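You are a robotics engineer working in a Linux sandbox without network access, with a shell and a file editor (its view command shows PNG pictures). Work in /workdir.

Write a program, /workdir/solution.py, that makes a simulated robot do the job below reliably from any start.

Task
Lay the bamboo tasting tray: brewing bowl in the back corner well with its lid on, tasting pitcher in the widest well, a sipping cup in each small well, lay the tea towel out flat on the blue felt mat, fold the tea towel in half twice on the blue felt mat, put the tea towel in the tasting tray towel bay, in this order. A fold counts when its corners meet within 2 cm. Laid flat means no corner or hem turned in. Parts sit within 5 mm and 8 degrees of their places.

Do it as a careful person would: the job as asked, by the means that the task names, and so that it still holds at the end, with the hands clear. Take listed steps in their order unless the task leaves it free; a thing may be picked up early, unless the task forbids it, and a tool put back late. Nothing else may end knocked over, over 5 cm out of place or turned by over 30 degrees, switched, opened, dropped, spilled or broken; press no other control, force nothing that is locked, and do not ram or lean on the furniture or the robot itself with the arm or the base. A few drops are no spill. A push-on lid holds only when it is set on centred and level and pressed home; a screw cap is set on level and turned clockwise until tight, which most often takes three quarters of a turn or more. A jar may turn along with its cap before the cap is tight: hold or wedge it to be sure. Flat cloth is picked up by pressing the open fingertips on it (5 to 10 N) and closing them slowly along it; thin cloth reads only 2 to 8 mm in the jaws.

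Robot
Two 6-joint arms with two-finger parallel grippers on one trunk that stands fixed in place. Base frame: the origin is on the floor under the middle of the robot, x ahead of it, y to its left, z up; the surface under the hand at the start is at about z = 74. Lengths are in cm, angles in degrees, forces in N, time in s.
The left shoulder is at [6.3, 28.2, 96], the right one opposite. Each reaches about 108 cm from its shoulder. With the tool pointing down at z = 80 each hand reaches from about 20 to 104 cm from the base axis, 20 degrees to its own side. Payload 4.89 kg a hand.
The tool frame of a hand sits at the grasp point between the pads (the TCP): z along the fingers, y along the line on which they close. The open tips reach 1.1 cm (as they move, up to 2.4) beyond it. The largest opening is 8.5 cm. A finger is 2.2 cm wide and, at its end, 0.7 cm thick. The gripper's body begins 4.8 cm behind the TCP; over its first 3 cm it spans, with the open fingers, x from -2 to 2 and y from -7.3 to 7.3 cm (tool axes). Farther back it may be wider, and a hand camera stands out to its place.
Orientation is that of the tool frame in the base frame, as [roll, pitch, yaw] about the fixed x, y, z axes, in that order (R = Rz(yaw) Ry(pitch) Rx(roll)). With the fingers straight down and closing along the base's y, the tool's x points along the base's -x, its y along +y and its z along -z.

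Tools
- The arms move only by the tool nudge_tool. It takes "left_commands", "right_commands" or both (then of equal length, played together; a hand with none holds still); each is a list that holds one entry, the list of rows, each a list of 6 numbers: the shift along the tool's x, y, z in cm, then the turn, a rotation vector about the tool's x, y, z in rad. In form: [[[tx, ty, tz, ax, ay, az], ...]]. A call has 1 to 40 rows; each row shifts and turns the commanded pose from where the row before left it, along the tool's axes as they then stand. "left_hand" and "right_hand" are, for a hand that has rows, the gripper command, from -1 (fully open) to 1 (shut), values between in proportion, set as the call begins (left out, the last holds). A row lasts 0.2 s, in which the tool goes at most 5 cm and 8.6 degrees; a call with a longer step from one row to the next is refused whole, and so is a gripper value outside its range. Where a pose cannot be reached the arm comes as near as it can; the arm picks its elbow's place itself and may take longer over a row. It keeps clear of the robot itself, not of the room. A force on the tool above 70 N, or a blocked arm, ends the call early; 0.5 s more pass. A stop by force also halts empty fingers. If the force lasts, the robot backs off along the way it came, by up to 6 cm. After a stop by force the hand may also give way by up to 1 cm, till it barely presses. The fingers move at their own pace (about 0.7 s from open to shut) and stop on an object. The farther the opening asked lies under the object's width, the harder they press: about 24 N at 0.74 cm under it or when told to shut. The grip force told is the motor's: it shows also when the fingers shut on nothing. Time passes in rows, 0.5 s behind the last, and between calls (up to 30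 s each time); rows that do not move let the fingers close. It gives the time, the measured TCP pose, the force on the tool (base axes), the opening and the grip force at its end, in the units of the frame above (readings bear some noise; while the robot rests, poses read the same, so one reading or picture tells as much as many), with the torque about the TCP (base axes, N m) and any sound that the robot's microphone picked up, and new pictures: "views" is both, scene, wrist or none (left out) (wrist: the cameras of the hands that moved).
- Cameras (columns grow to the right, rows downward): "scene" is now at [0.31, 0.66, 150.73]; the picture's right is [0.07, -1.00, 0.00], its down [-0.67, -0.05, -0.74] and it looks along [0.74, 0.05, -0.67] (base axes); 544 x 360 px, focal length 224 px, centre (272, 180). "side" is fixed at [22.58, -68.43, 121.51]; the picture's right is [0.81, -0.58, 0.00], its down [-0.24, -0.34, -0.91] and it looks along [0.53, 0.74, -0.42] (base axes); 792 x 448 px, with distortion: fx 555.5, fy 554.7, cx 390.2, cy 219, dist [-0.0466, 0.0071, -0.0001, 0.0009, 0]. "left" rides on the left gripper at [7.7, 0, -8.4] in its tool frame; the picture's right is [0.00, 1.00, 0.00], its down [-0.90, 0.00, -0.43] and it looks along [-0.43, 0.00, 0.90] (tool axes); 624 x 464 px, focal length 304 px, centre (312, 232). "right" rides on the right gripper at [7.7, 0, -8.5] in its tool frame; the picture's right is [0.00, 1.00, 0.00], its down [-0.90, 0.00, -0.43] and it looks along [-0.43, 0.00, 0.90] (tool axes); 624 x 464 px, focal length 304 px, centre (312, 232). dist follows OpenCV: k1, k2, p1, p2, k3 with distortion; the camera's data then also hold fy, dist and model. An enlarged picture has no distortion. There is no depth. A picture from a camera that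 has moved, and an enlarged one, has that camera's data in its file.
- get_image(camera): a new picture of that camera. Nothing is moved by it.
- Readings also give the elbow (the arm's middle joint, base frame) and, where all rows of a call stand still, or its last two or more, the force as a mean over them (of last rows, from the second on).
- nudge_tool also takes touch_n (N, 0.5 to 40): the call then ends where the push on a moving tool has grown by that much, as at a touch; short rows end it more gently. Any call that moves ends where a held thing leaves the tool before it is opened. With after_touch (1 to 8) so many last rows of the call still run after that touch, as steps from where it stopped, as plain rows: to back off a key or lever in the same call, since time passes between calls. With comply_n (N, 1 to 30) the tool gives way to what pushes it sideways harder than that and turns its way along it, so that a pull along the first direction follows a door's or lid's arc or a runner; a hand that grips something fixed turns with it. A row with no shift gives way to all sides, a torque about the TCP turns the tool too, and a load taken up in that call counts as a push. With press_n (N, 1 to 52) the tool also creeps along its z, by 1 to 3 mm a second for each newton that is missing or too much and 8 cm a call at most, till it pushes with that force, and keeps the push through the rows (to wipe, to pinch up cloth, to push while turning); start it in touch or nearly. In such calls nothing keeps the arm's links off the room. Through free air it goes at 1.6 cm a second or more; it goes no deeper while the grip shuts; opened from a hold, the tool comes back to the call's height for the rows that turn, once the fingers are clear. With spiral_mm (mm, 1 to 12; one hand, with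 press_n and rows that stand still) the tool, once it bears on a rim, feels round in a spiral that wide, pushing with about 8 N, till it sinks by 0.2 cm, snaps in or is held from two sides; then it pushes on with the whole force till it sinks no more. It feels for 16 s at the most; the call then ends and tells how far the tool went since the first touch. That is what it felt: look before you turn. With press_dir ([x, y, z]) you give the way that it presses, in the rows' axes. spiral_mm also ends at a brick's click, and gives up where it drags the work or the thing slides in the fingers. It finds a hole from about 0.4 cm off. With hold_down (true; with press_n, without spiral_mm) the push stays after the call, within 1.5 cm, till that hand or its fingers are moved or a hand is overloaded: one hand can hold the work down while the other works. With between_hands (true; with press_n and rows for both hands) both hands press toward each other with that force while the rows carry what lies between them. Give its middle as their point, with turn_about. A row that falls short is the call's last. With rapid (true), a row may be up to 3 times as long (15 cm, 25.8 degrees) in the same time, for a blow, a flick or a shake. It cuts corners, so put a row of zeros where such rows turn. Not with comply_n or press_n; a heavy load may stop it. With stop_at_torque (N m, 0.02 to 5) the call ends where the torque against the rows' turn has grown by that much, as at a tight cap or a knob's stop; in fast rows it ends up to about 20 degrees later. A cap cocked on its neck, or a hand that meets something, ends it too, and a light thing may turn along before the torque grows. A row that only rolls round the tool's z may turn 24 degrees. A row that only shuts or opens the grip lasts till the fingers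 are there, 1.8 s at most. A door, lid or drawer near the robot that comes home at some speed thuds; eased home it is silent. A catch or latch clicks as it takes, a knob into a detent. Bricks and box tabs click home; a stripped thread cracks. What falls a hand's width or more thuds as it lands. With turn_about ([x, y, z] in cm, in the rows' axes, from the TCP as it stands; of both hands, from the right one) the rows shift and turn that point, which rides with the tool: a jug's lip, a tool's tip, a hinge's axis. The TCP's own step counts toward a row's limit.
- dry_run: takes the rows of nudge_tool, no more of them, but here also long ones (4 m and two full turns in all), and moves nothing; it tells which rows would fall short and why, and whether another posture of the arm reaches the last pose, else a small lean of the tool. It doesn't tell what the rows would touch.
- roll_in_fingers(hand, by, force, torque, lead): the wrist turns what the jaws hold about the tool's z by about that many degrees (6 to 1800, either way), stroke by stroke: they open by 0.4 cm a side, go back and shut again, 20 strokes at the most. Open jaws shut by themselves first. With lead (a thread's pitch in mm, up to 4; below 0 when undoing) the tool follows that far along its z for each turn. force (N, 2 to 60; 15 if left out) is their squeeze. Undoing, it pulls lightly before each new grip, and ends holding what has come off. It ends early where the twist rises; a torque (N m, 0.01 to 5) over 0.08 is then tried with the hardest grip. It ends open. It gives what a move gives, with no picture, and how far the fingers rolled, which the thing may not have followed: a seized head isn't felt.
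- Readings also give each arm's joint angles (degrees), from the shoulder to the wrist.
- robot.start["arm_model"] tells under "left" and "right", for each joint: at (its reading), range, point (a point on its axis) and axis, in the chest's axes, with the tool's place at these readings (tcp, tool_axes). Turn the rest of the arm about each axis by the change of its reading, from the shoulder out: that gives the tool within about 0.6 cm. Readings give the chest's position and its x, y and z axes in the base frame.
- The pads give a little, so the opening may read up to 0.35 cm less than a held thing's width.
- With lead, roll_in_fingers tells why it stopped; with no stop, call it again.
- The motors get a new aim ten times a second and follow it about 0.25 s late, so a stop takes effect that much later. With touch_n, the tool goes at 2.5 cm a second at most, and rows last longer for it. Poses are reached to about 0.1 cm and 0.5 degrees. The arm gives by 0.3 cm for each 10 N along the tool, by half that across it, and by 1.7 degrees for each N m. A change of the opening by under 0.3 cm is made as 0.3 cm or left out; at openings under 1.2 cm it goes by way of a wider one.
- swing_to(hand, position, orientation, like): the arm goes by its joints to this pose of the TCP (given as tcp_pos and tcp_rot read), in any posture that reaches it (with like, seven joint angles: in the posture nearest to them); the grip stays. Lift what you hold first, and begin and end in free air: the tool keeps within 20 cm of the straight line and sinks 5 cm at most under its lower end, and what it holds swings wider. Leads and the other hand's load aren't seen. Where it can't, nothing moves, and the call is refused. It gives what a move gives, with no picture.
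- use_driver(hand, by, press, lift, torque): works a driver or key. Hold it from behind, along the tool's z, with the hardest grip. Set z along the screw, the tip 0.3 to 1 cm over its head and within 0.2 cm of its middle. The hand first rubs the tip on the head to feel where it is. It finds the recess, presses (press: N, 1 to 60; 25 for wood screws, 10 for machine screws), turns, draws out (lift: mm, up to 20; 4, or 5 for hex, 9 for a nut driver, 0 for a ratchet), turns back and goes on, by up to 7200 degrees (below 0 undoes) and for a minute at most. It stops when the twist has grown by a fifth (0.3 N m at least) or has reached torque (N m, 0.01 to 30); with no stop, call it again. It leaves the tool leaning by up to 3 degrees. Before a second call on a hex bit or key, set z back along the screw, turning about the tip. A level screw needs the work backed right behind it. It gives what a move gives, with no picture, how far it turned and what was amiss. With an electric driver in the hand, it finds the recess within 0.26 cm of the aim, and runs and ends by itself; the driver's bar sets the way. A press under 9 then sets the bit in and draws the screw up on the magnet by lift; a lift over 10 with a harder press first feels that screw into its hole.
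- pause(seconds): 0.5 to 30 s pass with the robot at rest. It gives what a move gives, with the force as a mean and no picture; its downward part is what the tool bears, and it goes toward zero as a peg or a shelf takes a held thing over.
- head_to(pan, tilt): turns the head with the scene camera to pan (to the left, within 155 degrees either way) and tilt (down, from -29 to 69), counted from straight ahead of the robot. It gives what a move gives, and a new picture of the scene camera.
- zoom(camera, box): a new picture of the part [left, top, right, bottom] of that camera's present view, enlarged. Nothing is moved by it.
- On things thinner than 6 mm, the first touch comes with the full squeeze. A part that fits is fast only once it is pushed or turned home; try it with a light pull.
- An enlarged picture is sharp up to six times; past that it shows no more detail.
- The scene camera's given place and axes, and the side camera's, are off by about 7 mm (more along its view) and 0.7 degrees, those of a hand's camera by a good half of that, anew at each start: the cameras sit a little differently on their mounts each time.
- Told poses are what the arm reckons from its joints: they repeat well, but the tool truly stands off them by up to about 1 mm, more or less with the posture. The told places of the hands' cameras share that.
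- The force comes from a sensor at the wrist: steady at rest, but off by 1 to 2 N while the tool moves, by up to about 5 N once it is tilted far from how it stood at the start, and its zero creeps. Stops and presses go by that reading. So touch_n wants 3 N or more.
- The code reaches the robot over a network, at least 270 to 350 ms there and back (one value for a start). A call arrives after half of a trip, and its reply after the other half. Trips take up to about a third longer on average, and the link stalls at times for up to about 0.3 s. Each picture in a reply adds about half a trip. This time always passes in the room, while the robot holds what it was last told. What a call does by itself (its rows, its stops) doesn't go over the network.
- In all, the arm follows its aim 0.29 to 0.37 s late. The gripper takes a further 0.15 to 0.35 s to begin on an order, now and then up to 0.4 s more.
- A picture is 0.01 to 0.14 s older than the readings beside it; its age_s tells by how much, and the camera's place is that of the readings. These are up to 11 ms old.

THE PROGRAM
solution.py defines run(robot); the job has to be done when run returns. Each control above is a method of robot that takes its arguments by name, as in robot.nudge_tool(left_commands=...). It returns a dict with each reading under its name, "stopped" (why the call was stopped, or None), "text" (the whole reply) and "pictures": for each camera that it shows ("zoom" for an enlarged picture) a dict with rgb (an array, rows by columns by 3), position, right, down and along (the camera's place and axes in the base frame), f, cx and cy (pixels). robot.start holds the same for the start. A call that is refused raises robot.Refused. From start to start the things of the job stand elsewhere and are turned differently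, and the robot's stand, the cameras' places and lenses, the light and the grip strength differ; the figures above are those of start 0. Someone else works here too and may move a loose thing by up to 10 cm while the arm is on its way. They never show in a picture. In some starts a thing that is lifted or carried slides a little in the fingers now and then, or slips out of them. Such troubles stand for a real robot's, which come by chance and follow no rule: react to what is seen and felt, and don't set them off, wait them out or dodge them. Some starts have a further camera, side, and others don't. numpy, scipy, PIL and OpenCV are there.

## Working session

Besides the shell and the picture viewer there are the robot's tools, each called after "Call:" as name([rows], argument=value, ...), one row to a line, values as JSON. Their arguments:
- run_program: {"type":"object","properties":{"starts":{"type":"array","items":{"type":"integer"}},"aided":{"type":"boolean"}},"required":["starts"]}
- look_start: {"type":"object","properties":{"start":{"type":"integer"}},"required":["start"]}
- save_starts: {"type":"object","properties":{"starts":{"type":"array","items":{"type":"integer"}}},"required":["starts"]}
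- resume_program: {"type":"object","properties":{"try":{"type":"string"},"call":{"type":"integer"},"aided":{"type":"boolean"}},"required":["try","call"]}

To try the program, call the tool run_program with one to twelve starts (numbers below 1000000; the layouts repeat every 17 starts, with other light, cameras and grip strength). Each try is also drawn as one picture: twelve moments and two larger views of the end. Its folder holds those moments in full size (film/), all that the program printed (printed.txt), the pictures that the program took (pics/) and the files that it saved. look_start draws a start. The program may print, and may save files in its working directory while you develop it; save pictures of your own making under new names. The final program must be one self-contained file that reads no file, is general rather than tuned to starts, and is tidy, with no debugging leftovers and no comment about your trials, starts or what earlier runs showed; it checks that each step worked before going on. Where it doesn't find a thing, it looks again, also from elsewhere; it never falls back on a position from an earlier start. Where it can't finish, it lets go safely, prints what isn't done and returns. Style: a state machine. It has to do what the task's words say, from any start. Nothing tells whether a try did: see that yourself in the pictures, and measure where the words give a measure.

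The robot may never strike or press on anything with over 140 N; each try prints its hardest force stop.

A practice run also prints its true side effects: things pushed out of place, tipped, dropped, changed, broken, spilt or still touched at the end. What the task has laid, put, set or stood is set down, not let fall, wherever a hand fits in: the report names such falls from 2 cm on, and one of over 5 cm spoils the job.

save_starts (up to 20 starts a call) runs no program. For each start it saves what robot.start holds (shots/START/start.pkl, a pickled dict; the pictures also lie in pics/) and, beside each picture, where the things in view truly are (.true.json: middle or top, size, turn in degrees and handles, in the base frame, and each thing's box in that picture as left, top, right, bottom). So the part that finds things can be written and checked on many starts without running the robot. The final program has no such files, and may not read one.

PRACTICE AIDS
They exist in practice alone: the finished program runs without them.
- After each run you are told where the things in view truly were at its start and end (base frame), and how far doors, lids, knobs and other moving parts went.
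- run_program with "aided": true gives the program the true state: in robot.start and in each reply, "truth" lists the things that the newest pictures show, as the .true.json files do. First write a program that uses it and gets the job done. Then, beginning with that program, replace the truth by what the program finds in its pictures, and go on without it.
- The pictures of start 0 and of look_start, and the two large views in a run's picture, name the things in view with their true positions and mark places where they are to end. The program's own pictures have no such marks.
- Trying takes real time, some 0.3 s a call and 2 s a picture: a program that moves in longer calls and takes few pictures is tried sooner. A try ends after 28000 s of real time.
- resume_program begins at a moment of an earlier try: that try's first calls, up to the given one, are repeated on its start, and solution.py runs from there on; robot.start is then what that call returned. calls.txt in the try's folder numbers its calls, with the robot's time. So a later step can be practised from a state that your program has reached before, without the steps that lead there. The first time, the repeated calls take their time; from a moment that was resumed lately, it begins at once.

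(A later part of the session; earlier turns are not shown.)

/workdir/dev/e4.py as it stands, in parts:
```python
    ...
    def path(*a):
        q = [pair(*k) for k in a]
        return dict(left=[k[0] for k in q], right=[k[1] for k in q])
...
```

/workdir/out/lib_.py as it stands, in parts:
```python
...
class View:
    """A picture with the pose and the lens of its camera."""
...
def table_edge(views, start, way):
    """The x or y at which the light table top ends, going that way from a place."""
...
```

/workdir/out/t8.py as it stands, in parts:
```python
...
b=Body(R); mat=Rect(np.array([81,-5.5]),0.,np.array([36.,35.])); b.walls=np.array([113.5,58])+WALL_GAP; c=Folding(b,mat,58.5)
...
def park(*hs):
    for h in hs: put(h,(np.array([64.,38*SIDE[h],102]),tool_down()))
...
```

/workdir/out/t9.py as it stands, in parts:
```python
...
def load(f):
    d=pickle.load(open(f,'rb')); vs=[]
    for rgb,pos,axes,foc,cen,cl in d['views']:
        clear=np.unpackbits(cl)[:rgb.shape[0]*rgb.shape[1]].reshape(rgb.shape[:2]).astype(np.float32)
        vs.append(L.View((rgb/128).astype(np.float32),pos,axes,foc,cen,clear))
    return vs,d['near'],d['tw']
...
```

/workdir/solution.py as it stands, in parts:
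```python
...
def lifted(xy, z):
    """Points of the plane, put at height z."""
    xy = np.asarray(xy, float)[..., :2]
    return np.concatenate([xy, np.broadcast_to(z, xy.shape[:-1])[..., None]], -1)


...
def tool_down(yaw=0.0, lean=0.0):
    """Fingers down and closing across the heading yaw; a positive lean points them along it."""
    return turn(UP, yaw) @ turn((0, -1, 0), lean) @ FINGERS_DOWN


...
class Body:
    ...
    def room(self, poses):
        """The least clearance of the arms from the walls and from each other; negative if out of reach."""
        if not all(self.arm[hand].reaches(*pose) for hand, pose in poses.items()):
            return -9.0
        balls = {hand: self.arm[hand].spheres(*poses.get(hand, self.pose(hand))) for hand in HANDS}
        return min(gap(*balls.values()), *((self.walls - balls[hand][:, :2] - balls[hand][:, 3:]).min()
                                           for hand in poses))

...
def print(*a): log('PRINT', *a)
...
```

```bash
cd /workdir && cat src/p5_towel.py src/p6_cloth.py src/p7_fold.py | cut -c1-200 | head -420
```

```text
# ---------------------------------------------------------------- seeing the towel

TOWEL_SIZE = np.array([27.4, 29.6])
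CLOTH_Z = MAT_Z + 0.15


@dataclass
class Corner:
    """A tip of the towel's outline, the two ways along the outline, and how likely it is a free corner."""
    point: np.ndarray
    onward: np.ndarray
    back: np.ndarray
    bluntness: float
    score: float
    index: int


def outward(onward):
    """The normal that points out of an anticlockwise outline."""
    return np.array([onward[1], -onward[0]])


def red_blot(patch, views, z, near):
    """The towel-coloured stretch of the patch that lies nearest to a place, and where each view is clear."""
    clear = np.array([patch.seen(view, view.clear, z) > 0.99 for view in views])
    red = np.array([patch.seen(view, view.coloured(RED), z) > 0.5 for view in views])
    mask = ndimage.binary_closing((red | ~clear).all(0) & clear.any(0), iterations=2)
    labels, count = ndimage.label(ndimage.binary_opening(ndimage.binary_fill_holes(mask), iterations=2))
    blots = [blot for blot in (labels == k + 1 for k in range(count)) if blot.sum() * patch.step ** 2 > 80]
    if not blots:
        raise Lost("the towel is not to be seen")
    return min(blots, key=lambda blot: dist(patch.points[blot].mean(0), near)), clear


class Towel:
    """The towel's anticlockwise outline, from pictures taken from above."""
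    STEP = 0.25

    def __init__(self, views, near, z=CLOTH_Z):
        self.patch = patch = Patch(near, 36.0, 0.12)
        self.mask, clear = red_blot(patch, views, z, near)
        self.area = self.mask.sum() * patch.step ** 2
        self.centre = patch.points[self.mask].mean(0)
        unseen = ~ndimage.binary_erosion(clear.any(0))
        self.whole = (ndimage.binary_dilation(self.mask, iterations=4) & unseen).sum() < 30
        inner = ndimage.binary_erosion(self.mask, iterations=3)
        self.shades = [np.where(seen & inner, np.log(patch.seen(view, view.rgb, z).mean(-1) + 0.02), np.nan)
                       for view, seen in zip(views, clear)]
        contours, _ = cv2.findContours(self.mask.T.astype(np.uint8), cv2.RETR_EXTERNAL, cv2.CHAIN_APPROX_NONE)
        loop = ndimage.gaussian_filter1d(patch.place(max(contours, key=len)[:, 0]), 1.5, axis=0, mode="wrap")
        if cv2.contourArea(loop.astype(np.float32), oriented=True) < 0:
            loop = loop[::-1]
        way = np.r_[0, np.cumsum(np.linalg.norm(np.roll(loop, -1, 0) - loop, axis=1))]
        self.outline = np.column_stack([np.interp(np.arange(0, way[-1], self.STEP), way[:-1], part, period=way[-1])
                                        for part in loop.T])
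        self.box = Rect.around(self.outline)

    def rim(self, point, normal):
        """The point, moved along the normal onto the outline close to it; None if there is none."""
        offsets = self.outline - point
        beyond = offsets @ normal
        close = (np.abs(offsets @ outward(normal)) < 1.1) & (np.abs(beyond) < 3.5)
        return point + np.percentile(beyond[close], 80) * normal if close.any() else None

    @cached_property
    def corners(self):
        """The outline's tips."""
        points = self.outline @ (1, 1j)
        bend = np.angle((np.roll(points, -8) - points) / (points - np.roll(points, 8)), deg=True)
        tips = np.nonzero((bend > 30) & (bend == ndimage.maximum_filter1d(bend, 17, mode="wrap")))[0]
        return [self.corner(tip) for tip in tips]

    def corner(self, index):
        """Judge a tip: a free corner is square, sharp, straight and evenly lit."""
        points = np.roll(self.outline @ (1, 1j), -index)
        arms, middles, wobble = [], [], 0.0
        for arm in (points[3:20], points[-3:-20:-1]):
            along = np.polyfit(np.arange(len(arm)), arm, 1)[0]
            arms.append(along / abs(along))
            middles.append(arm.mean())
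            wobble += ((arm - arm.mean()) / arms[-1]).imag.std()
        angle = np.angle(arms[1] / arms[0], deg=True) % 360
        meet = middles[0] + arms[0] * ((middles[1] - middles[0]) / arms[1]).imag / (arms[0] / arms[1]).imag
        blunt = abs(meet - points[0])
        point, onward, back = (np.array([v.real, v.imag]) for v in (meet if blunt < 0.6 else points[0], *arms))
        close = np.linalg.norm(self.patch.points - point, axis=-1) < 5
        shades = [shade[close & np.isfinite(shade)] for shade in self.shades]
        uneven = max([np.ptp(np.percentile(shade, (2, 98))) for shade in shades if len(shade) > 20], default=1.0)
        score = np.exp(-((angle - 90) / 25) ** 2 - (wobble / 0.3) ** 2 - (blunt / 1.2) ** 2 - (uneven / 0.5) ** 2)
        return Corner(point, onward, back, blunt, score, index)

    def hems(self):
        """Pairs of tips in anticlockwise order, each with the likelihood that they are the ends of one hem."""
        pairs = []
        for first, second in permutations(self.corners, 2):
            span = dist(first.point, second.point)
            way = (second.index - first.index) % len(self.outline) * self.STEP
            if 11 < span < TOWEL_SIZE[1] + 1.5 and way < len(self.outline) * self.STEP / 2:
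                shape = (max(TOWEL_SIZE[0] - span, 0) / 9) ** 2 + ((way - span) / 6) ** 2
                pairs.append(((first.score + 0.08) * (second.score + 0.08) * np.exp(-shape), first, second))
        return sorted(pairs, key=lambda pair: -pair[0])

    @cached_property
    def quad(self):
        """The outline's points that lie farthest into the corners of its box, anticlockwise from the far right."""
        return np.array([self.outline[np.argmax(self.box.local(self.outline) @ signs)]
                         for signs in ((1, -1), (1, 1), (-1, 1), (-1, -1))])

    @cached_property
    def dent(self):
        """How far the outline falls back, at a side or a corner, from the rectangle that its sides follow."""
        def rect(p):
            return Rect(p[:2], p[2], p[3:])

        box = rect(least_squares(lambda p: rect(p).outside(self.outline), np.r_[self.box.centre, self.box.yaw, self.box.size],
                                 loss="cauchy", f_scale=0.15).x)
        corners = [box.at(*box.size / 2 * signs) for signs in product((-1, 1), repeat=2)]
        return max(-box.outside(self.outline).min(), *(np.linalg.norm(self.outline - corner, axis=1).min() for corner in corners))

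    def is_flat(self, lifts):
        """Whether it shows its whole area, with no corner or hem turned in; each lift leaves a little more crease."""
        creased = np.clip(lifts - 1, 0, 4)
        return self.area > (0.95 - 0.008 * creased) * TOWEL_SIZE.prod() and self.dent < 1.95 + 0.12 * creased

    def is_folded(self, size):
        """Whether it fills a rectangle of that size: layers that are out of line make it larger and ragged."""
        excess = self.box.size - size
        return excess.max() < 1.3 and excess.min() > -5.5 and self.area > 0.87 * self.box.size.prod()

    def near_corners(self):
        """The two corners of the end that points to the robot."""
        end = self.outline[self.outline[:, 0] < self.outline[:, 0].min() + 6]
        return {hand: end[np.argmax(SIDE[hand] * end[:, 1] - end[:, 0])] for hand in HANDS}

    def flank(self, hand, x):
        """Where the line of the towel's left or right side crosses that x."""
        start = max(self.outline[:, 0].min() + 2, x + 3)
        slices = [self.outline[np.argsort(np.abs(self.outline[:, 0] - at))[:6]] for at in start + np.arange(7)]
        points = np.array([part[np.argmax(SIDE[hand] * part[:, 1])] for part in slices])
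        return np.polyval(np.polyfit(*points.T, 1), x)

    def extent(self, y):
        """The least and the greatest x of the outline at that y."""
        xs = self.outline[np.abs(self.outline[:, 1] - y) < max(1.1, np.abs(self.outline[:, 1] - y).min() + 0.1), 0]
        return xs.min(), xs.max()

    def has_moved(self, view, point):
        """Whether a newer picture shows the outline near a point elsewhere."""
        patch = self.patch
        band = ndimage.binary_dilation(self.mask, iterations=20) & ~ndimage.binary_erosion(self.mask, iterations=4)
        where = ~band & (np.linalg.norm(patch.points - point, axis=-1) < 7) & (patch.seen(view, view.clear, CLOTH_Z) > 0.99)
        red = patch.seen(view, view.coloured(RED), CLOTH_Z) > 0.5
        return any(part.sum() > 300 and (red != self.mask)[part].mean() > 0.3
                   for part in (where & self.mask, where & ~self.mask))


# ---------------------------------------------------------------- handling the towel

PINCH_FORCE = 7.0
# A pinch from above creases the cloth and catches only its top layer. Where that matters, the towel is brought
# to stand out over the table's edge, and the fingers clamp it flat from the side.
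CLAMP_LEANS, CLAMP_MARGIN = (-75, -70, -65, -60, -54), 2.3
FACING_TURNS = {"left": 180, "right": 0}
FACING_SPLAYS = {"left": 14, "right": 14}


def by_tips(tips, rotation, opening=0.0):
    """The tool's pose that puts the fingertips at a point."""
    return tips - tip_reach(opening) * rotation[:, 2], rotation


def as_paths(stations):
    """A list of poses for each hand, from a list of stations that each give all hands' poses."""
    return {hand: [station[hand] for station in stations] for hand in stations[0]}


def all_raised(poses, by):
    return {hand: raised(pose, by) for hand, pose in poses.items()}


@dataclass
class Pinch:
    """Where a hand takes the cloth: the middle between the open fingertips, and the tool's pose."""
    point: np.ndarray
    pose: tuple
    opening: float


class Cloth:
    """Looking at the towel, taking hold of it, carrying it and letting go of it."""

    def __init__(self, body, mat, edge):
        self.body, self.mat, self.edge = body, mat, edge
        self.misses = self.shakes = 0

    def tips(self, hand):
        position, rotation = self.body.pose(hand)
        return position + tip_reach(self.body.opening(hand)) * rotation[:, 2]

    def reaching(self, hand, tips, rotation):
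        """The pose with shut fingertips at a point, leaning away from the arm's base as far as it has to."""
        arm = self.body.arm[hand]
        axis = np.cross(lifted(tips - arm.base, 0.0), UP)
        poses = (by_tips(tips, turn(axis, lean) @ rotation) for lean in range(0, 50, 2))
        return next((pose for pose in poses if arm.solve(*pose)["spare"] > 1.2), by_tips(tips, rotation))

    def abreast(self, middle, z, span, turns, line=90.0, lean=0.0, splays=None):
        """Both hands at a height over the mat, on a line of that heading from the right hand to the left one.

        They close across the line, lean about it, and splay apart along it to leave room for the wrists.
        """
        along, splays = direction(line), splays or dict.fromkeys(HANDS, 2 * max(14.5 - span, 0.0))
        return {hand: self.reaching(hand, lifted(middle + SIDE[hand] * span / 2 * along, MAT_Z + z),
                                    turn(lifted(along, 0.0), lean) @ tool_down(line + turns[hand], splays[hand]))
                for hand in HANDS}

    def facing(self, points, z, lean):
        """Both hands with their fingertips over these points, closing forward and back."""
        left, right = (points[hand] for hand in HANDS)
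        return self.abreast((left + right) / 2, z, dist(left, right), FACING_TURNS, heading(left - right), lean,
                            FACING_SPLAYS)

    def views_from(self, middle, z, lean=0.0):
        self.body.travel_both(self.abreast(middle, z, 22.0, FACING_TURNS, lean=lean), opening=MAX_OPENING, settle=1)
        return {hand: self.body.look(hand) for hand in HANDS}

    def look(self, near):
        """The towel as both hands see it from either side of a place."""
        views = self.views_from(np.array([min(near[0], self.mat.centre[0]) - 2, near[1]]), 26.6)
        return Towel(list(views.values()), near)

    # ---- pinching

    def pinch(self, hand, point, yaw, opening):
        """Open fingertips on the cloth, closing across the heading yaw, as upright as may be; None if out of reach."""
        arm, z = self.body.arm[hand], MAT_Z if self.mat.outside(point) < 1 else TABLE_Z
        if point[0] < self.edge + 0.8:
            return None
        for lean in sorted(range(-36, 37, 2), key=abs):
            rotation = tool_down(yaw, lean)
            pose = by_tips(lifted(point, z + 1.1 * abs(rotation[2, 0])), rotation, opening)
            if all(arm.reaches(*raised(pose, by)) for by in (-0.5, 5.0)) and arm.solve(*pose)["spare"] > 0.7:
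                return Pinch(point, pose, opening)
        return None

    def pinch_on_rim(self, hand, towel, point, normal, yaw, opening, inset):
        """A pinch on the towel's outline; after a miss it takes more of the cloth."""
        rim, more = towel.rim(point, normal), 0.4 * (self.misses % 4)
        return None if rim is None else self.pinch(hand, rim - (inset + more) * normal, yaw, opening + 1.5 * more)

    def take(self, towel, pinches):
        """See that the cloth still lies there, press the open fingertips on it and close them along it."""
        body, hands = self.body, list(pinches)
        if None in pinches.values():
            raise Trouble("the towel is out of reach")
        body.travel_both({hand: raised(pinch.pose, 5.0) for hand, pinch in pinches.items()},
                         opening=pinches[hands[0]].opening)
        if any(towel.has_moved(body.look(hand), pinch.point) for hand, pinch in pinches.items()):
            raise Trouble("the towel is no longer where it was")
        body.move({hand: [raised(pinch.pose, 0.5)] for hand, pinch in pinches.items()}, step=0.5, touch_n=4)
        for _ in range(3):
            body.hold(hands, rows=4, press_n=PINCH_FORCE)
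            if all(body.force(hand)[2] > PINCH_FORCE / 2 for hand in hands):
                break
        body.hold(hands, rows=2, opening=0.0, press_n=PINCH_FORCE)
        body.shift(hands, 0.6 * UP, step=0.4)
        for hand in hands:
            if self.holds(hand) and body.squeeze(hand) < 12:
                body.hold([hand], opening=body.opening(hand) + 0.35)
                body.hold([hand], rows=2, opening=0.0)
        self.misses = 0 if all(self.holds(hand) for hand in hands) else self.misses + 1
        if self.misses:
            raise Trouble("the fingers did not catch the towel")

    # ---- clamping at the table's edge

    def lanes(self, towel):
        """The y at which each hand is to take the towel's near end."""
        return {hand: towel.flank(hand, self.edge - 1) - SIDE[hand] * CLAMP_MARGIN for hand in HANDS}

    def overhangs(self, towel):
        """How far the towel stands out over the edge in each lane; where it droops, a look from the front tells."""
        lanes = self.lanes(towel)
        overhangs = {hand: self.edge - towel.extent(y)[0] for hand, y in lanes.items()}
        if max(overhangs.values()) > 0:
            views = self.views_from(np.array([self.edge - 16, np.mean(list(lanes.values()))]), 22.0, -25.0)
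            for hand, view in views.items():
                patch = Patch((self.edge - 6, lanes[hand]), (6.0, 0.5), 0.1)
                red = patch.seen(view, view.coloured(RED), TABLE_Z).mean(1).sum() * patch.step
                overhangs[hand] = red if red > 0.2 else min(overhangs[hand], 0.0)
        return overhangs

    def clamp(self, towel, overhangs, layers):
        """Bring the lower fingers up under the overhanging end, and shut them on so many layers."""
        body, lanes = self.body, self.lanes(towel)
        depth = np.clip(max(overhangs.values()) + 0.2, 3.5, 7.0)
        opening = min(depth + 2.5, MAX_OPENING)

        def lower_tips(x, z, lean):
            points = {hand: np.array([self.edge + x, y]) for hand, y in lanes.items()}
            poses = {}
            for hand, (position, rotation) in self.facing(points, TABLE_Z - MAT_Z + z, lean).items():
                upward = rotation[:, 1] * np.sign(rotation[2, 1])
                middle = position + tip_reach(0.0) * rotation[:, 2] + opening / 2 * upward
                poses[hand] = by_tips(middle, rotation, opening)
            return poses

        body.travel_both(lower_tips(-4.6, 10.0, -37), opening=opening)
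        ways = ([lower_tips(x, z, lean) for x, z in ((-4.8, 0.0), (-3.8, -depth), (-0.55, -depth), (-0.55, 0.9))]
                for lean in CLAMP_LEANS)
        way = next((way for way in ways if body.allows(as_paths(way))), None)
        if way is None:
            raise Trouble("the hands cannot get under the towel")
        body.go(as_paths(way[:2]), step=3.0)
        body.move(as_paths(way[2:]), step=1.0, touch_n=8)
        body.hold(HANDS, rows=2, opening=0.0)
        if min(body.opening(hand) for hand in HANDS) < 0.07 * layers:
            self.release(HANDS, opening)
            raise Trouble("the fingers did not catch all layers")

    def held_at(self, x, z, lean):
        """Both hands at that distance from the table's edge, each straight ahead of where it is."""
        return self.facing({hand: np.array([self.edge + x, self.tips(hand)[1]]) for hand in HANDS}, z, lean)

    # ---- holding

    def span(self):
        return dist(self.tips("left")[:2], self.tips("right")[:2])

    def holds(self, hand):
        return 0.05 < self.body.opening(hand) < 2.5 and self.body.squeeze(hand) > 1.5

    def carry(self, stations, step=2.2, settle=1):
        self.body.go(as_paths(stations), step=step, settle=settle)
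        if not all(self.holds(hand) for hand in stations[0]):
            raise Trouble("the towel has left the fingers")

    def release(self, hands, opening):
        """Open the fingers and draw them off the cloth: backward where they lie flat, else along themselves."""
        body, paths = self.body, {}
        body.hold(hands, rows=2, opening=opening)
        for hand in hands:
            position, rotation = body.pose(hand)
            back = -rotation[:, 2]
            ways = [(3, 0), (3, 5)]
            if back[2] < 0.7:
                back, ways = np.array([-1.0, 0.0, 0.0]), [(4.4, 0.5), (5.4, 3), (5.4, 9)]
            paths[hand] = [(position + far * back + high * UP, rotation) for far, high in ways]
        body.move(paths, step=1.2)

    def put_down(self):
        """Lay a hanging towel on the mat, however it is held, and let go of it."""
        body = self.body
        holding = [hand for hand in HANDS if self.holds(hand)]
        height = max([self.tips(hand)[2] - MAT_Z for hand in holding], default=0.0)
        if height > 5:
            between = (self.tips("left") - self.tips("right"))[:2]
            line = heading(between)
            turns = {hand: 180 * (body.rotation(hand)[:2, 0] @ between > 0) for hand in HANDS}
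            paths = as_paths([self.abreast(self.mat.centre + (x, 0), z, np.linalg.norm(between), turns, line)
                              for x, z in ((height / 4, height), (-height / 4, 2.0))])
            if len(holding) == 1 and np.linalg.norm(between) > 32 or not body.is_free(paths):
                paths = {hand: [by_tips(lifted(self.mat.centre + (x, 0), MAT_Z + z), body.rotation(hand))
                                for x, z in ((0, height), (-height / 4, 3.0))] for hand in holding[:1]}
            body.move(paths, step=2.2)
        if holding:
            self.release(HANDS if height < 5 else holding, 4.0)


# ---------------------------------------------------------------- spreading the towel

HEM_OPENING, HEM_INSET, HEM_MARGIN = 3.6, 0.8, 1.6
HANG_HEIGHT, TIP_HANG_HEIGHT, LAY_LEAN = 31.0, 42.0, 20.0
# Turning the towel over leaves its creases standing up, so a hem is rather taken the other way round.
FLIP_WORTH = 0.25


class Spreading(Cloth):
    """The towel is lifted by the two ends of a hem, hangs out and is drawn over the mat."""

    def lift_stations(self, pinches, turns):
        left, right = (pinches[hand].point for hand in HANDS)
        middle, span, line = (left + right) / 2, dist(left, right) - 0.5, heading(left - right)
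        return [self.abreast(middle + share * (self.mat.centre - middle), 6 + (HANG_HEIGHT - 6) * share, span, turns,
                             line + share * wrap(90 - line)) for share in np.linspace(0, 1, 5)]

    def lay_stations(self, span, turns):
        """The hanging towel touches down beyond the mat's middle and is drawn out towards the robot."""
        return [self.abreast(self.mat.centre + (x, 0), z, span, turns, lean=lean) for x, z, lean in
                ((22, HANG_HEIGHT, 0), (22, 29, 0), (17, 23, 0), (-10.5, 5, 0), (-14.2, 1.4, LAY_LEAN))]

    def plan_lift(self, towel):
        """The best hem to lift the towel by, as each hand's pinch and its turn against the hem; None if none does."""
        most, best = 0.0, None
        for merit, first, second in towel.hems():
            ends = [(first.point + HEM_MARGIN * first.onward, outward(first.onward), heading(first.onward)),
                    (second.point + HEM_MARGIN * second.back, -outward(second.back), heading(second.back))]
            for flipped, halves in product((False, True), product((0, 180), repeat=2)):
                worth = merit * (FLIP_WORTH if flipped else 1.0) * 0.97 ** (sum(halves) / 180)
                if worth <= most:
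                    continue
                pinches = {hand: self.pinch_on_rim(hand, towel, point, normal, yaw + half, HEM_OPENING, HEM_INSET)
                           for hand, (point, normal, yaw), half in zip(HANDS, ends[::-1] if flipped else ends, halves)}
                if None in pinches.values():
                    continue
                turns = {"left": 180 + halves[0], "right": halves[1]}
                poses = {hand: pinch.pose for hand, pinch in pinches.items()}
                stations = [poses, *self.lift_stations(pinches, turns), *self.lay_stations(26.0, turns)]
                if self.body.is_free(as_paths(stations), start=all_raised(poses, 5)):
                    most, best = worth, (pinches, turns)
        return best

    def pull(self):
        """How hard the towel draws the hands together."""
        self.body.hold(HANDS, rows=3)
        return (self.body.force("right") - self.body.force("left"))[1] / 2

    def stretch(self, turns):
        """Part the hands till the hem between them is just taut; gives their distance."""
```

```bash
cd /workdir && cat src/p5_towel.py src/p6_cloth.py src/p7_fold.py | cut -c1-200 | tail -n +421; cat dev/dbg.py dev/h.py dev/x.py; cat out/t8.py
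```

```text
        span, slack = self.span(), self.pull()
        while span < 31:
            span += 1.0
            self.carry([self.abreast(self.mat.centre, HANG_HEIGHT, span, turns)], step=0.4, settle=0)
            pull = self.pull() - slack
            if pull > 0.9:
                return span - pull / 2.2
        return span

    def pat(self, points):
        """Press the shut fingertips on the creases at these points."""
        body = self.body
        body.travel_both(self.facing(points, 3.5, 0.0), opening=0.0, settle=2)
        body.move(as_paths([self.facing(points, 0.0, 0.0)]), step=0.5, touch_n=6)
        body.hold(HANDS, rows=3, press_n=10)
        body.shift(HANDS, 5 * UP, step=1.5)

    def spread(self, towel, pinches, turns):
        self.take(towel, pinches)
        self.carry(self.lift_stations(pinches, turns), step=2.5)
        stations = self.lay_stations(self.stretch(turns), turns)
        self.carry(stations[:1], settle=10)
        self.carry(stations[1:])
        creases = {hand: self.tips(hand)[:2] for hand in HANDS}
        self.release(HANDS, 5.5)
        self.pat(creases)

    def shake_out(self, towel):
        """Lift the towel by the top layer at one tip till it hangs free, and draw it slantwise over the mat."""
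        body = self.body
        body.park(*HANDS)
        tips = np.roll(sorted(towel.corners, key=lambda corner: corner.point.sum()), -self.shakes)
        self.shakes += 1
        for corner, hand, half in product(tips, HANDS[::-1], (0, 180)):
            inward = unit(corner.onward + corner.back)
            point = np.maximum(corner.point + 2.8 * inward, (self.edge + 2.2, -np.inf))
            pinch = self.pinch(hand, point, heading(inward) + half, 3.4)
            if pinch is None:
                continue
            places = [(point - self.mat.centre, 5), ((0, 0), TIP_HANG_HEIGHT), ((20, 20 * SIDE[hand]), TIP_HANG_HEIGHT),
                      ((-13, -12 * SIDE[hand]), 5), ((-15, -14 * SIDE[hand]), 1.6)]
            stations = [{hand: self.reaching(hand, lifted(self.mat.centre + place, MAT_Z + z),
                                             tool_down(heading(inward) + half))} for place, z in places]
            if body.is_free(as_paths(stations), start={hand: pinch.pose}):
                self.take(towel, {hand: pinch})
                self.carry(stations[:3], settle=10)
                self.carry(stations[3:])
                return self.release([hand], 5.5)
        raise Trouble("no way to take the towel")

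# ---------------------------------------------------------------- folding and stowing the towel

STRIP_OVERHANG, SQUARE_OVERHANG = 3.4, 4.5
# The fold gives under the pushing fingers, and more so on the right, where its layers lie loose.
PUSH_LEAN, PUSH_SLACK = -40.0, {"left": 1.15, "right": 1.5}
# Over the bay the left hand stands more upright, to keep clear of the tea things.
BAY_SPLAYS = {"left": 4, "right": 20}


def halved(size, axis):
    return size / np.where(np.arange(2) == axis, 2, 1)


class Folding(Spreading):
    """The two folds, and the way of the folded towel into the bay."""

    def fold_flat(self, towel, length):
        """Lift the flat towel by its middle line till both halves hang, and draw it down to the left."""
        turns, (far_right, far_left, near_left, near_right) = dict.fromkeys(HANDS, 180), towel.quad
        half = length / 2 - 0.1
        ends = {"left": far_left + half * unit(near_left - far_left),
                "right": far_right + half * unit(near_right - far_right)}
        line = heading(ends["left"] - ends["right"])
        self.take(towel, {hand: self.pinch_on_rim(hand, towel, end, SIDE[hand] * direction(line), line + 180, 4.0, 1.6)
                          for hand, end in ends.items()})
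        left, right = (self.tips(hand)[:2] for hand in HANDS)
        middle, span, line = (left + right) / 2, dist(left, right) - 0.2, heading(left - right)
        goal = self.mat.centre + (-2.5, 5.5)
        above = goal - (0, half + 3)
        self.carry([self.abreast(middle, 1.7, span, turns, line)]
                   + [self.abreast(middle + share * (above - middle), half + 0.5, span, turns,
                                   line + share * wrap(180 - line)) for share in np.linspace(0, 1, 5)])
        self.carry([self.abreast(goal - (0, short), z, span, turns, 180, lean)
                    for short, z, lean in ((half - 1, half - 3, 0), (3.5, 3.5, 15), (0, 1.3, 15))], step=1.2)
        self.release(HANDS, 2.6)

    def slide_strip(self, towel, overhangs):
        """Take the once folded towel by its spine and slide it out over the edge."""
        _, far, near, _ = towel.quad
        along = unit(far - near)
        self.take(towel, {hand: self.pinch_on_rim(hand, towel, point, -outward(along), heading(along), 3.0, 0.6)
                          for hand, point in (("left", near + 1.9 * along), ("right", far - 1.9 * along))})
        by = np.array([np.mean(list(overhangs.values())) - STRIP_OVERHANG, 0.0, 0.0])
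        start = {hand: raised(self.body.pose(hand), 0.4) for hand in HANDS}
        self.carry([start, {hand: (position + by, rotation) for hand, (position, rotation) in start.items()}], step=1.0)
        self.release(HANDS, 2.6)

    def push_square(self, towel, overhangs):
        """Push the twice folded towel out over the edge from behind; the fingers lean over it and keep it down."""
        ys = {hand: towel.centre[1] + 4.2 * SIDE[hand] for hand in HANDS}
        starts = {hand: towel.extent(y)[1] + 1.5 for hand, y in ys.items()}
        ends = {hand: max(starts[hand] - PUSH_SLACK[hand] + overhangs[hand] - SQUARE_OVERHANG, self.edge + 7.5)
                for hand in HANDS}

        def behind(xs, back, z):
            poses = self.facing({hand: np.array([xs[hand] + back, ys[hand]]) for hand in HANDS}, 0.0, PUSH_LEAN)
            return {hand: raised(pose, MAT_Z + z - gripper_points(*pose, 0.0)[:, 2].min())
                    for hand, pose in poses.items()}

        self.body.travel_both(behind(starts, 1.6, 5.0), opening=0.0)
        self.body.go(as_paths([behind(starts, 1.6, 1.0)]), step=2.0)
        self.body.move(as_paths([behind(starts, 1.6, 0.08)]), step=0.4, touch_n=3)
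        self.body.go(as_paths([behind(starts, 0.0, 0.1), behind(ends, 0.0, 0.1)]), step=0.6)
        self.body.go(as_paths([behind(ends, 2.0, 0.5), behind(ends, 2.0, 7.0)]), step=1.5)

    def fold_strip(self, towel, overhangs, lengths):
        """Hang the strip by one end, lay the other end down, go over it and bring the held end back onto it."""
        self.clamp(towel, overhangs, 2)
        corners = {hand: np.array([towel.extent(y)[1] - lengths[hand] - self.edge + 1.0,
                                   y + SIDE[hand] * CLAMP_MARGIN - self.tips(hand)[1]])
                   for hand, y in self.lanes(towel).items()}
        length = np.mean(list(lengths.values()))
        free = length + np.mean([corner[0] for corner in corners.values()])
        half, span = free - length / 2, self.span()
        self.carry([self.held_at(*station) for station in ((2, 5, -60), (5, 15, -35), (8, free + 2.5, 0),
                                                           (6, free + 1.5, 0))], step=2.0)
        self.carry([self.held_at(*station) for station in ((9.5, free - 3, 0), (free + 1.5, 11, 8), (free + 4.5, 10, 8),
                                                           (free - 1, half - 0.5, -5))], step=1.5)
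        laid = Towel([self.body.look(hand) for hand in HANDS], np.array([self.edge + 16, towel.centre[1]]))
        left, right = (point - corners[hand] - (0.4, 0) for hand, point in laid.near_corners().items())
        middle, line = (left + right) / 2, heading(left - right)
        self.carry([self.abreast(middle + short * direction(line - 90), z, span, FACING_TURNS, line, lean, FACING_SPLAYS)
                    for short, z, lean in ((0.45 * half, 0.72 * half, -25), (1.6, 4.2, -48), (0.1, 1.9, -62))],
                   step=1.2)
        self.release(HANDS, 1.5)

    def stow(self, towel, overhangs, length, bay):
        """Hang the folded towel by its open end over the bay's far side and draw it down into it."""
        self.clamp(towel, overhangs, 4)
        free = length + 1.0 - np.mean(list(overhangs.values()))
        span, end = self.span(), length / 2 - free + 0.5

        def over_bay(x, z, lean):
            return self.abreast(bay.at(x, 0), z, span, FACING_TURNS, bay.yaw + 90, lean, BAY_SPLAYS)

        self.carry([self.held_at(2, 5, -60), self.held_at(6, free + 5, -15), over_bay(7, free + 5, -10),
                    over_bay(7, free + 2, -10)], step=2.0)
        self.carry([over_bay(6, free + 0.4, -15), over_bay(3, free - 2.5, -25), over_bay(end + 1.8, 4.5, -45),
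                    over_bay(end, 2.5, -52)], step=1.2)
        self.release(HANDS, 1.5)



# ---- development helpers
import pickle, time, builtins, re
_T0 = time.time()
def log(*a):
    with open('log.txt', 'a') as f: f.write(' '.join(str(x) for x in a) + '\n')
def print(*a): log('PRINT', *a)
np.set_printoptions(precision=2, suppress=True, linewidth=200)
class Spy:
    def __init__(s, robot):
        s._r = robot; s.start = robot.start; s.Refused = robot.Refused; s.n = 0; s.truth = {}; s.tw = None; s.seen = {}; s._note(robot.start)
    def _note(s, r):
        for t in r.get('truth') or []:
            s.truth[t['name']] = t
            if 'centre' in t and t['name'] != 'tea towel':
                old = s.seen.setdefault(t['name'], [])
                key = [*t['centre'], t.get('tilt', 0) / 10]
                if s.n and old and 'shirt' not in t['name'] and min(np.linalg.norm(np.array(o) - key) for o in old) > 0.25: log('      MOVED', t['name'], t['centre'], t['yaw'], t.get('tilt'))
                old.append(key)
            if t['name'] == 'tea towel':
                if s.tw is None or t['own_corners'] != s.tw['own_corners']: log('      tw', t['own_corners'], t['top_z'], t['lies_open'])
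                s.tw = t
    def __getattr__(s, name):
        f = getattr(s._r, name)
        def g(**k):
            r = f(**k); s.n += 1; s.last = r
            if name == 'nudge_tool':
                hs = [h for h in ('left', 'right') if h + '_commands' in k]
                o = {a: b for a, b in k.items() if a in ('press_n', 'touch_n', 'spiral_mm')}
                log(f"  [{s.n} t={r['time_s']} {time.time()-_T0:.0f}s n={len(k[hs[0]+'_commands'][0])} {o or ''}]", *[f"{h[0]} {r[h+'_tcp_pos']} F{r[h+'_ft_force']} w={r[h+'_grip_width']} g={r[h+'_finger_force']}" for h in hs], (r['stopped'] or '')[:90])
                for l in r['text'].split('\n'):
                    if l.split(':')[0] not in r and not l.startswith('stopped'): log('      >', l[:200])
            elif name == 'dry_run': log(f"  [{s.n} dry]", r['text'][:200])
            elif name != 'get_image': log(f"  [{s.n} {name}]")
            else: log(f"  [{s.n} pic {k['camera']}]")
            s._note(r)
            return r
        return g
def which(robot):
    return int(np.argmin(np.linalg.norm(np.array([[70.15, 30.19, 101.57], [63.51, 34.08, 103.96], [52.51, 30.75, 98.34], [56.02, 32.42, 102.75], [63.52, 26.09, 102.34], [67.89, 40.35, 104.45], [52.42, 29.17, 98.96], [69.75, 31.92, 101.77], [66.79, 31.86, 104.71], [67.82, 31.49, 98.75], [56.86, 23.07, 106.98], [53.35, 32.15, 99.97], [59.67, 20.04, 105.21], [66.89, 32.83, 103.63], [65.36, 34.39, 104.49], [56.09, 25.23, 99.61], [64.35, 37.31, 106.19]]) - robot.start['left_tcp_pos'], axis=1)))

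# ---- harness
import traceback
R_={}
def own(): r=R_['r']; return np.array(r.tw['own_corners']) if r.tw else np.zeros((4,3))
def gaps():
    O=own(); return {f'{a}{b}':round(dist(O[a],O[b]),1) for a,b in combinations(range(4),2) if dist(O[a],O[b])<9}
_ti=Towel.__init__
def _ti2(s,views,near,z=CLOTH_Z): s.views=views; _ti(s,views,near,z)
Towel.__init__=_ti2
def snap(t,name,marks=()):
    r=R_['r']; P=Patch(t.centre,(20,22),0.1); ims=[P.seen(v,v.rgb,MAT_Z) for v in t.views]; cl=[P.seen(v,v.clear,MAT_Z)[...,None] for v in t.views]
    im=np.clip(255*sum(i*k for i,k in zip(ims,cl))/np.maximum(sum(cl),1e-3),0,255).astype(np.uint8)[::-1,::-1,::-1].copy()
    def px(p): q=(np.asarray(p)[:2]-P.low)/P.step; return int(im.shape[1]-1-q[1]),int(im.shape[0]-1-q[0])
    for p in own(): cv2.circle(im,px(p),4,(0,255,255),1)
    for p in t.outline[::3]: im[min(max(px(p)[1],0),im.shape[0]-1),min(max(px(p)[0],0),im.shape[1]-1)]=255
    if r.tw: cv2.putText(im,'%d%% z%.1f g%.1f'%(100*r.tw['lies_open'],r.tw['top_z'],max(gaps().values(),default=0)),(5,im.shape[0]-8),0,.7,(0,255,255),2)
    cv2.imwrite('v_%03d_%s.png'%(r.n,name),im)
    pickle.dump(dict(views=[(np.clip(v.rgb*128,0,255).astype(np.uint8),v.position,v.axes,v.focal,v.centre,np.packbits(v.clear>.5)) for v in t.views],near=t.patch.points.mean((0,1)),tw=r.tw),open('d_%03d_%s.pkl'%(r.n,name),'wb'))
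    log('LOOK',r.n,name,'area %.0f'%t.area,t.box.centre,round(t.box.yaw,1),t.box.size,'fill %.2f'%(t.area/t.box.size.prod()),t.whole,'max',max(gaps().values(),default=0),r.tw and r.tw['lies_open'],r.tw and r.tw['top_z'],gaps(),own().tolist())
def jaw(h,name):
    r=R_['r']; p=r.zoom(camera=h,box=[192,150,432,330])['pictures']['zoom']; cv2.imwrite('j_%03d_%s_%s.png'%(r.n,name,h[0]),p['rgb'][...,::-1])
def wrapm(cls,name,after):
    f=getattr(cls,name)
    def g(s,*a,**k):
        out=f(s,*a,**k); after(s,out,*a); return out
    g.__name__=name; setattr(cls,name,g)
def _clamped(s,out,t,ov,n):
    b=own().tolist(); jaw('right','clamp'); log('CLAMP',[s.body.opening(h) for h in HANDS],np.round(list(ov.values()),2),'HELD',own().tolist(),s.tips('left'),s.tips('right'))
wrapm(Cloth,'clamp',_clamped)
def _over(s,out,t):
    if max(out.values())>0:
        j=R_['j']; L=j.lengths or dict(left=0,right=0)
        log('OVER',np.round(list(out.values()),2),'top',np.round([s.edge-t.extent(y)[0] for y in s.lanes(t).values()],2),'far',np.round([s.edge+L[h]-t.extent(y)[1] for h,y in s.lanes(t).items()],2),'true',[(round(58.5-p[0],1),round(p[2]-74,1),round(p[1])) for p in own().tolist() if p[0]<59.5])
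        log('NOTE','o%.1f,%.1f'%tuple(out.values()))
wrapm(Cloth,'overhangs',_over)
wrapm(Spreading,'stretch',lambda s,o,t: log('SPAN',o,t))
wrapm(Cloth,'take',lambda s,o,t,P: log('TOOK',[(s.body.opening(h),s.body.squeeze(h)) for h in P]))
def _insp(s,out):
    snap(s.towel,getattr(out,'__name__','end'))
wrapm(Job,'inspect_towel',_insp)
SKIP_TRAY=False
class Dev(Job):
    def inspect_tray(self):
        if not SKIP_TRAY: return super().inspect_tray()
        self.survey(); self.tray_laid=True; return None if self.stage==STOWED else self.find_towel
def run(robot):
    r=R_['r']=Spy(robot); R_['v']=which(robot)
    try: j=R_['j']=Dev(r); variant(R_['v'],j); j.run(); log('END',j.stage,dict(j.visits),r.last.get('time_s'))
    except Exception: log('CRASH',traceback.format_exc()[-900:])
def variant(v,j): pass
MOST_VISITS.update(spread_towel=7)
def offs(n):
    R_['j'].body.look('right'); O=own(); log('OFFS',n,(O-O[3]).round(1).tolist()[:3]); log('NOTE','%s:g%.1f'%(n,max(gaps().values(),default=9)))
def variant(v,j):
    k=v%3; log('VARIANT',k)
    def stow(s,towel,overhangs,length,bay):
        s.clamp(towel,overhangs,4)
        free=length+1.0-np.mean(list(overhangs.values())); span,end=s.span(),length/2-free+.5
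        def B(x,z,lean): return s.abreast(bay.at(x,0),z,span,FACING_TURNS,bay.yaw+90,lean,BAY_SPLAYS)
        x0=(7,9.5,11.5)[k]
        s.carry([s.held_at(2,5,-60),s.held_at(6,free+5,-15),B(x0,free+5,-10),B(x0,free+2,-10)],step=2.)
        offs('hang')
        P=[[(6,free+.4,-15),(3,free-2.5,-25),(end+1.8,4.5,-45),(end,2.5,-52)],
           [(8.5,free+.4,-15),(4.5,free-2.5,-25),(end+2.2,4.0,-45),(end-.5,2.4,-52)],
           [(10.5,free+.8,-15),(6,free-2.5,-30),(end+3.5,3.2,-48),(end-.5,2.4,-52)]][k]
        s.carry([B(*p) for p in P],step=1.2); offs('laid')
        tip=s.tips('right')[:2]
        s.release(HANDS,1.5); offs('rel')
        b=s.body; pose=by_tips(lifted(tip+(-.6,-1.2),MAT_Z+4.5),tool_down(90,0))
        b.shift(['left'],np.array([0,14.,6]));b.travel('right',pose,opening=0.,settle=2)
        b.move({'right':[raised(pose,-4.5)]},step=.5,touch_n=6); b.hold(['right'],rows=3,press_n=8); b.shift(['right'],6*UP,step=1.5); offs('pat')
    Folding.stow=stow
    def withdraw(s):
        s.body.park(*HANDS)
        if s.visits['withdraw']>1: return None
        log('NOTE','|| t%.0f'%R_['r'].last.get('time_s',0)); s.stage=CRUMPLED; s.cloth.shakes=(0,0,1,2)[v%4]; s.fallback=s.inspect_towel; s.tries.clear()
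        return s.inspect_towel
    Job.withdraw=withdraw
wrapm(Spreading,'shake_out',lambda s,o,t: log('NOTE','SHAKE'))
def _edges(s,o): log('NOTE','e%.1f'%s.cloth.edge,s.body.walls.round(1))
wrapm(Job,'measure_table',_edges)
import sys,glob,pickle,numpy as np,time
sys.path.insert(0,'/workdir/dev'); sys.path.insert(0,'/workdir/out'); import data
from t9 import load,L
globals().update({k:v for k,v in vars(L).items() if not k.startswith('__')})
np.set_printoptions(precision=1,suppress=True,linewidth=200)
class R: start=pickle.load(open('/workdir/shots/0/start.pkl','rb'))
b=Body(R); mat=Rect(np.array([81,-5.5]),0.,np.array([36.,35.])); b.walls=np.array([113.5,58])+WALL_GAP; c=Folding(b,mat,58.5)
def put(h,pose):
    b.state=dict(b.state); b.state[h+'_tcp_pos']=pose[0]; b.state[h+'_tcp_rot']=Rotation.from_matrix(pose[1]).as_euler('xyz',degrees=True)
def park(*hs):
    for h in hs: put(h,(np.array([64.,38*SIDE[h],102]),tool_down()))
b.park=park
```

```bash
cd /workdir && cat src/p*.py > solution.py; cat dev/data.py | head -30; cat out/t16.py; grep -n "survey" -A16 dev/src_035/p8_job.py | sed -n 1,30p; cat > out/t17.py <<'E'
from t8 import *
park('right')
for y in range(-5,55,5):
    print(y, [x for x in range(-14,16,2) if b.room({'left':(lifted(mat.centre+(x,y),97),tool_down(-110,-25))})>0.3])
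E
cd out && python3 t17.py
```

```text
import pickle, json, glob, sys, cv2, numpy as np
sys.path.insert(0,'/workdir')
def lib():
    ns={}
    src=''.join(open(f).read() for f in sorted(glob.glob('/workdir/src/p*.py')))
    open('/workdir/out/lib_.py','w').write(src)
    sys.path.insert(0,'/workdir/out')
    import importlib, lib_
    return importlib.reload(lib_)
def views(s, run='010'):
    d=pickle.load(open(f'/workdir/runs/{run}_start{s}/views.pkl','rb'))
    for k in d: d[k]['rgb']=cv2.imdecode(d[k]['rgb'],1)
    return d
def truth(s):
    T=[]
    seen=set()
    for f in sorted(glob.glob(f'/workdir/shots/{s}/pics/*.true.json')):
        for t in json.load(open(f))['things']:
            k=(t['name'],tuple(t.get('centre',t.get('top'))))
            if k not in seen: seen.add(k); T.append(t)
    return T
def start(s): return pickle.load(open(f'/workdir/shots/{s}/start.pkl','rb'))
def save(f,rgb): cv2.imwrite('/workdir/out/'+f, rgb[...,::-1] if rgb.ndim==3 else rgb)
def grid(ims,cols):
    H=max(i.shape[0] for i in ims); W=max(i.shape[1] for i in ims)
    ims=[cv2.copyMakeBorder(i if i.ndim==3 else np.dstack([i]*3),0,H-i.shape[0],0,W-i.shape[1],0) for i in ims]
    while len(ims)%cols: ims.append(ims[0]*0)
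    return np.vstack([np.hstack(ims[i:i+cols]) for i in range(0,len(ims),cols)])
S=[0,1,3,10,11,12]
def mk(L,s,d,k,err=np.zeros(6)):
import sys,glob,pickle,numpy as np,cv2
sys.path.insert(0,'/workdir/dev'); import data
L=data.lib(); globals().update({k:v for k,v in vars(L).items() if not k.startswith('__')})
np.set_printoptions(precision=2,suppress=True,linewidth=200)
D=pickle.load(open('out/cal.pkl','rb'))
def mk(t):
    rgb,pos,axes,foc,cen,cl=t
    return View((rgb/128).astype(np.float32),pos,axes,foc,cen,np.unpackbits(cl)[:rgb.shape[0]*rgb.shape[1]].reshape(rgb.shape[:2]).astype(np.float32))
def edge(views,start,way,far):
    s=np.arange(0,far,0.1); side=np.linspace(-15,15,61)
    pts=lifted(start+s[:,None,None]*way+side[None,:,None]*np.array(way)[::-1],TABLE_Z)
    sl=[]
    for v in views:
        light=np.log(v.sample(v.rgb,pts).mean(-1)+.05); ok=cv2.erode(v.sample(v.clear,pts),np.ones((15,1)))>.99
        sl.append(np.where(ok,-ndimage.gaussian_filter1d(light,2,axis=0,order=1)*10,np.nan))
    sl=np.concatenate(sl,1); n=np.isfinite(sl).sum(1)
    import warnings; warnings.simplefilter('ignore')
    p=np.where(n>20,np.nanmedian(sl,1),0); i=np.argmax(p); q=p.copy(); q[max(i-25,0):i+25]=0
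    return (start+s[i]*np.array(way))@np.abs(way),p[i],q.max()
for run,(vs,c,yaw,size) in D.items():
    vs=[mk(t) for t in vs]
    print(run,np.array(edge(vs[:10],c-(size[0]/2+1,0),(-1,0),25)),np.array(edge(vs[:10],c+(size[0]/2+1,0),(1,0),30)),np.array(edge(vs[:10],c+(15,size[1]/2+25),(0,1),40)),np.array(edge(vs[10:],c+(15,size[1]/2+25),(0,1),40)))
94:    def survey(self):
95-        """Look over the table's left part, and from further places if something is missing."""
96-        body, table, views = self.body, self.table, []
97-        area = Rect(self.mat.centre + (5, 25), 0.0, np.array([58.0, 80.0]))
98-        for places in (((-1, 8), (5, 24), (9, 41), (-5, 41)), ((-12, -5), (-8, 20), (10, 30), (-8, 48))):
99-            for place in sorted(places, key=lambda place: place[1], reverse=body.position("left")[1] > 22):
100-                body.travel("left", (lifted(self.mat.centre + place, TABLE_Z + 23), tool_down(-110, -25)), settle=1)
101-                views.append(body.look("left"))
102-            table.tray = find_tray(views, area, table.tray)
103-            if table.tray is None:
104-                continue
105-            table.things = find_things(views, area, table.tray, self.mat)
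106-            lid = self.seated(LID, lifted(table.tray.at(*WELLS[0][1]), WELL_Z + LID_SEAT), 1.5)
107-            if lid is not None:
108-                table.things = [thing for thing in table.things if thing.kind is not BOWL]
109-                table.things.append(Thing(BOWL, lifted(table.tray.at(*WELLS[0][1] + self.bowl_offset), WELL_Z)))
110-            if len(table.things) + (self.grip is not None) >= sum(kind.count for kind in KINDS):
--
128:        views, table, done = self.survey(), self.table, []
129-        for kind, well, _ in (WELLS[0], (LID, *WELLS[0][1:]), *WELLS[1:]):
130-            goal = self.goal(kind, well)
131-            thing = self.seated(kind, goal)
132-            if thing is None:
133-                break
134-            done.append(thing)
135-            if kind is BOWL:
136-                self.bowl_offset = table.tray.local(thing.foot) - well
137-        else:
138-            self.progress, self.fallback = TRAY_LAID, self.inspect_towel
139-            return self.find_towel
-5 [-14, -12, -10]
0 [-14, -12, -10, -8, -6, -4]
5 [-14, -12, -10, -8, -6, -4, -2, 0]
10 [-14, -12, -10, -8, -6, -4, -2, 0, 2, 4]
15 [-14, -12, -10, -8, -6, -4, -2, 0, 2, 4, 6]
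20 [-14, -12, -10, -8, -6, -4, -2, 0, 2, 4, 6, 8]
25 [-14, -12, -10, -8, -6, -4, -2, 0, 2, 4, 6, 8, 10]
30 [-14, -12, -10, -8, -6, -4, -2, 0, 2, 4, 6, 8, 10, 12]
35 [-14, -12, -10, -8, -6, -4, -2, 0, 2, 4, 6, 8, 10, 12, 14]
40 [-14, -12, -10, -8, -6, -4, -2, 0, 2, 4, 6, 8, 10, 12, 14]
45 [-14, -12, -10, -8, -6, -4, -2, 0, 2, 4, 6, 8, 10, 12, 14]
50 [-14, -12, -10, -8, -6, -4, -2, 0, 2, 4, 6, 8, 10, 12, 14]
```

```bash
cd /workdir && cat > out/t18.py <<'E'
import sys,glob,pickle,numpy as np,cv2
sys.path.insert(0,'/workdir/dev'); import data
L=data.lib(); globals().update({k:v for k,v in vars(L).items() if not k.startswith('__')})
np.set_printoptions(precision=2,suppress=True,linewidth=200)
D=pickle.load(open('out/cal.pkl','rb'))
def mk(t):
    rgb,pos,axes,foc,cen,cl=t
    return View((rgb/128).astype(np.float32),pos,axes,foc,cen,np.unpackbits(cl)[:rgb.shape[0]*rgb.shape[1]].reshape(rgb.shape[:2]).astype(np.float32))
def te(v,s,w):
    try: return round(table_edge(v,s,np.array(w)),1)
    except Trouble: return None
for run,(vs,c,yaw,size) in D.items():
    vs=[mk(t) for t in vs]
    print(run,len(vs),[[te(V,c+s,w) for s,w in (((-size[0]/2-1,0),(-1,0)),((size[0]/2+1,0),(1,0)),((15,42),(0,1)))] for V in (vs[:10],vs[10:],vs)])
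print([v.position for v in vs[10:]])
E
python3 out/t18.py
```

```text
035_start0 14 [[np.float64(58.4), np.float64(113.4), None], [None, np.float64(113.5), np.float64(57.9)], [np.float64(58.4), np.float64(113.5), np.float64(57.9)]]
035_start1 14 [[np.float64(58.6), np.float64(113.4), None], [None, np.float64(113.3), np.float64(57.9)], [np.float64(58.6), np.float64(113.4), np.float64(57.9)]]
035_start2 14 [[np.float64(58.4), np.float64(113.4), None], [None, np.float64(113.4), np.float64(57.9)], [np.float64(58.4), np.float64(113.4), np.float64(57.9)]]
035_start3 14 [[np.float64(58.4), np.float64(113.4), None], [None, np.float64(113.3), np.float64(58.0)], [np.float64(58.4), np.float64(113.4), np.float64(58.0)]]
035_start4 14 [[np.float64(58.5), np.float64(113.4), None], [None, np.float64(113.4), np.float64(58.0)], [np.float64(58.5), np.float64(113.4), np.float64(58.0)]]
035_start5 14 [[np.float64(58.6), np.float64(113.7), None], [None, np.float64(113.6), np.float64(57.9)], [np.float64(58.6), np.float64(113.6), np.float64(57.9)]]
035_start6 14 [[np.float64(58.4), np.float64(113.4), None], [None, np.float64(113.3), np.float64(58.0)], [np.float64(58.4), np.float64(113.4), np.float64(58.0)]]
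035_start7 14 [[np.float64(58.5), np.float64(113.3), None], [None, np.float64(113.3), np.float64(57.8)], [np.float64(58.5), np.float64(113.3), np.float64(57.8)]]
035_start8 14 [[np.float64(58.5), np.float64(113.5), None], [None, np.float64(113.5), np.float64(57.9)], [np.float64(58.5), np.float64(113.5), np.float64(57.9)]]
035_start9 14 [[np.float64(58.5), np.float64(113.4), None], [None, np.float64(113.4), np.float64(57.9)], [np.float64(58.5), np.float64(113.4), np.float64(57.9)]]
035_start10 14 [[np.float64(58.5), np.float64(113.4), None], [None, np.float64(113.4), np.float64(57.7)], [np.float64(58.5), np.float64(113.4), np.float64(57.7)]]
035_start11 14 [[np.float64(58.4), np.float64(113.3), None], [None, np.float64(113.3), np.float64(57.9)], [np.float64(58.4), np.float64(113.3), np.float64(57.9)]]
[array([ 80.79,   5.36, 108.22]), array([ 86.97,  21.53, 108.23]), array([ 90.73,  38.46, 108.21]), array([ 76.85,  38.39, 108.21])]
```

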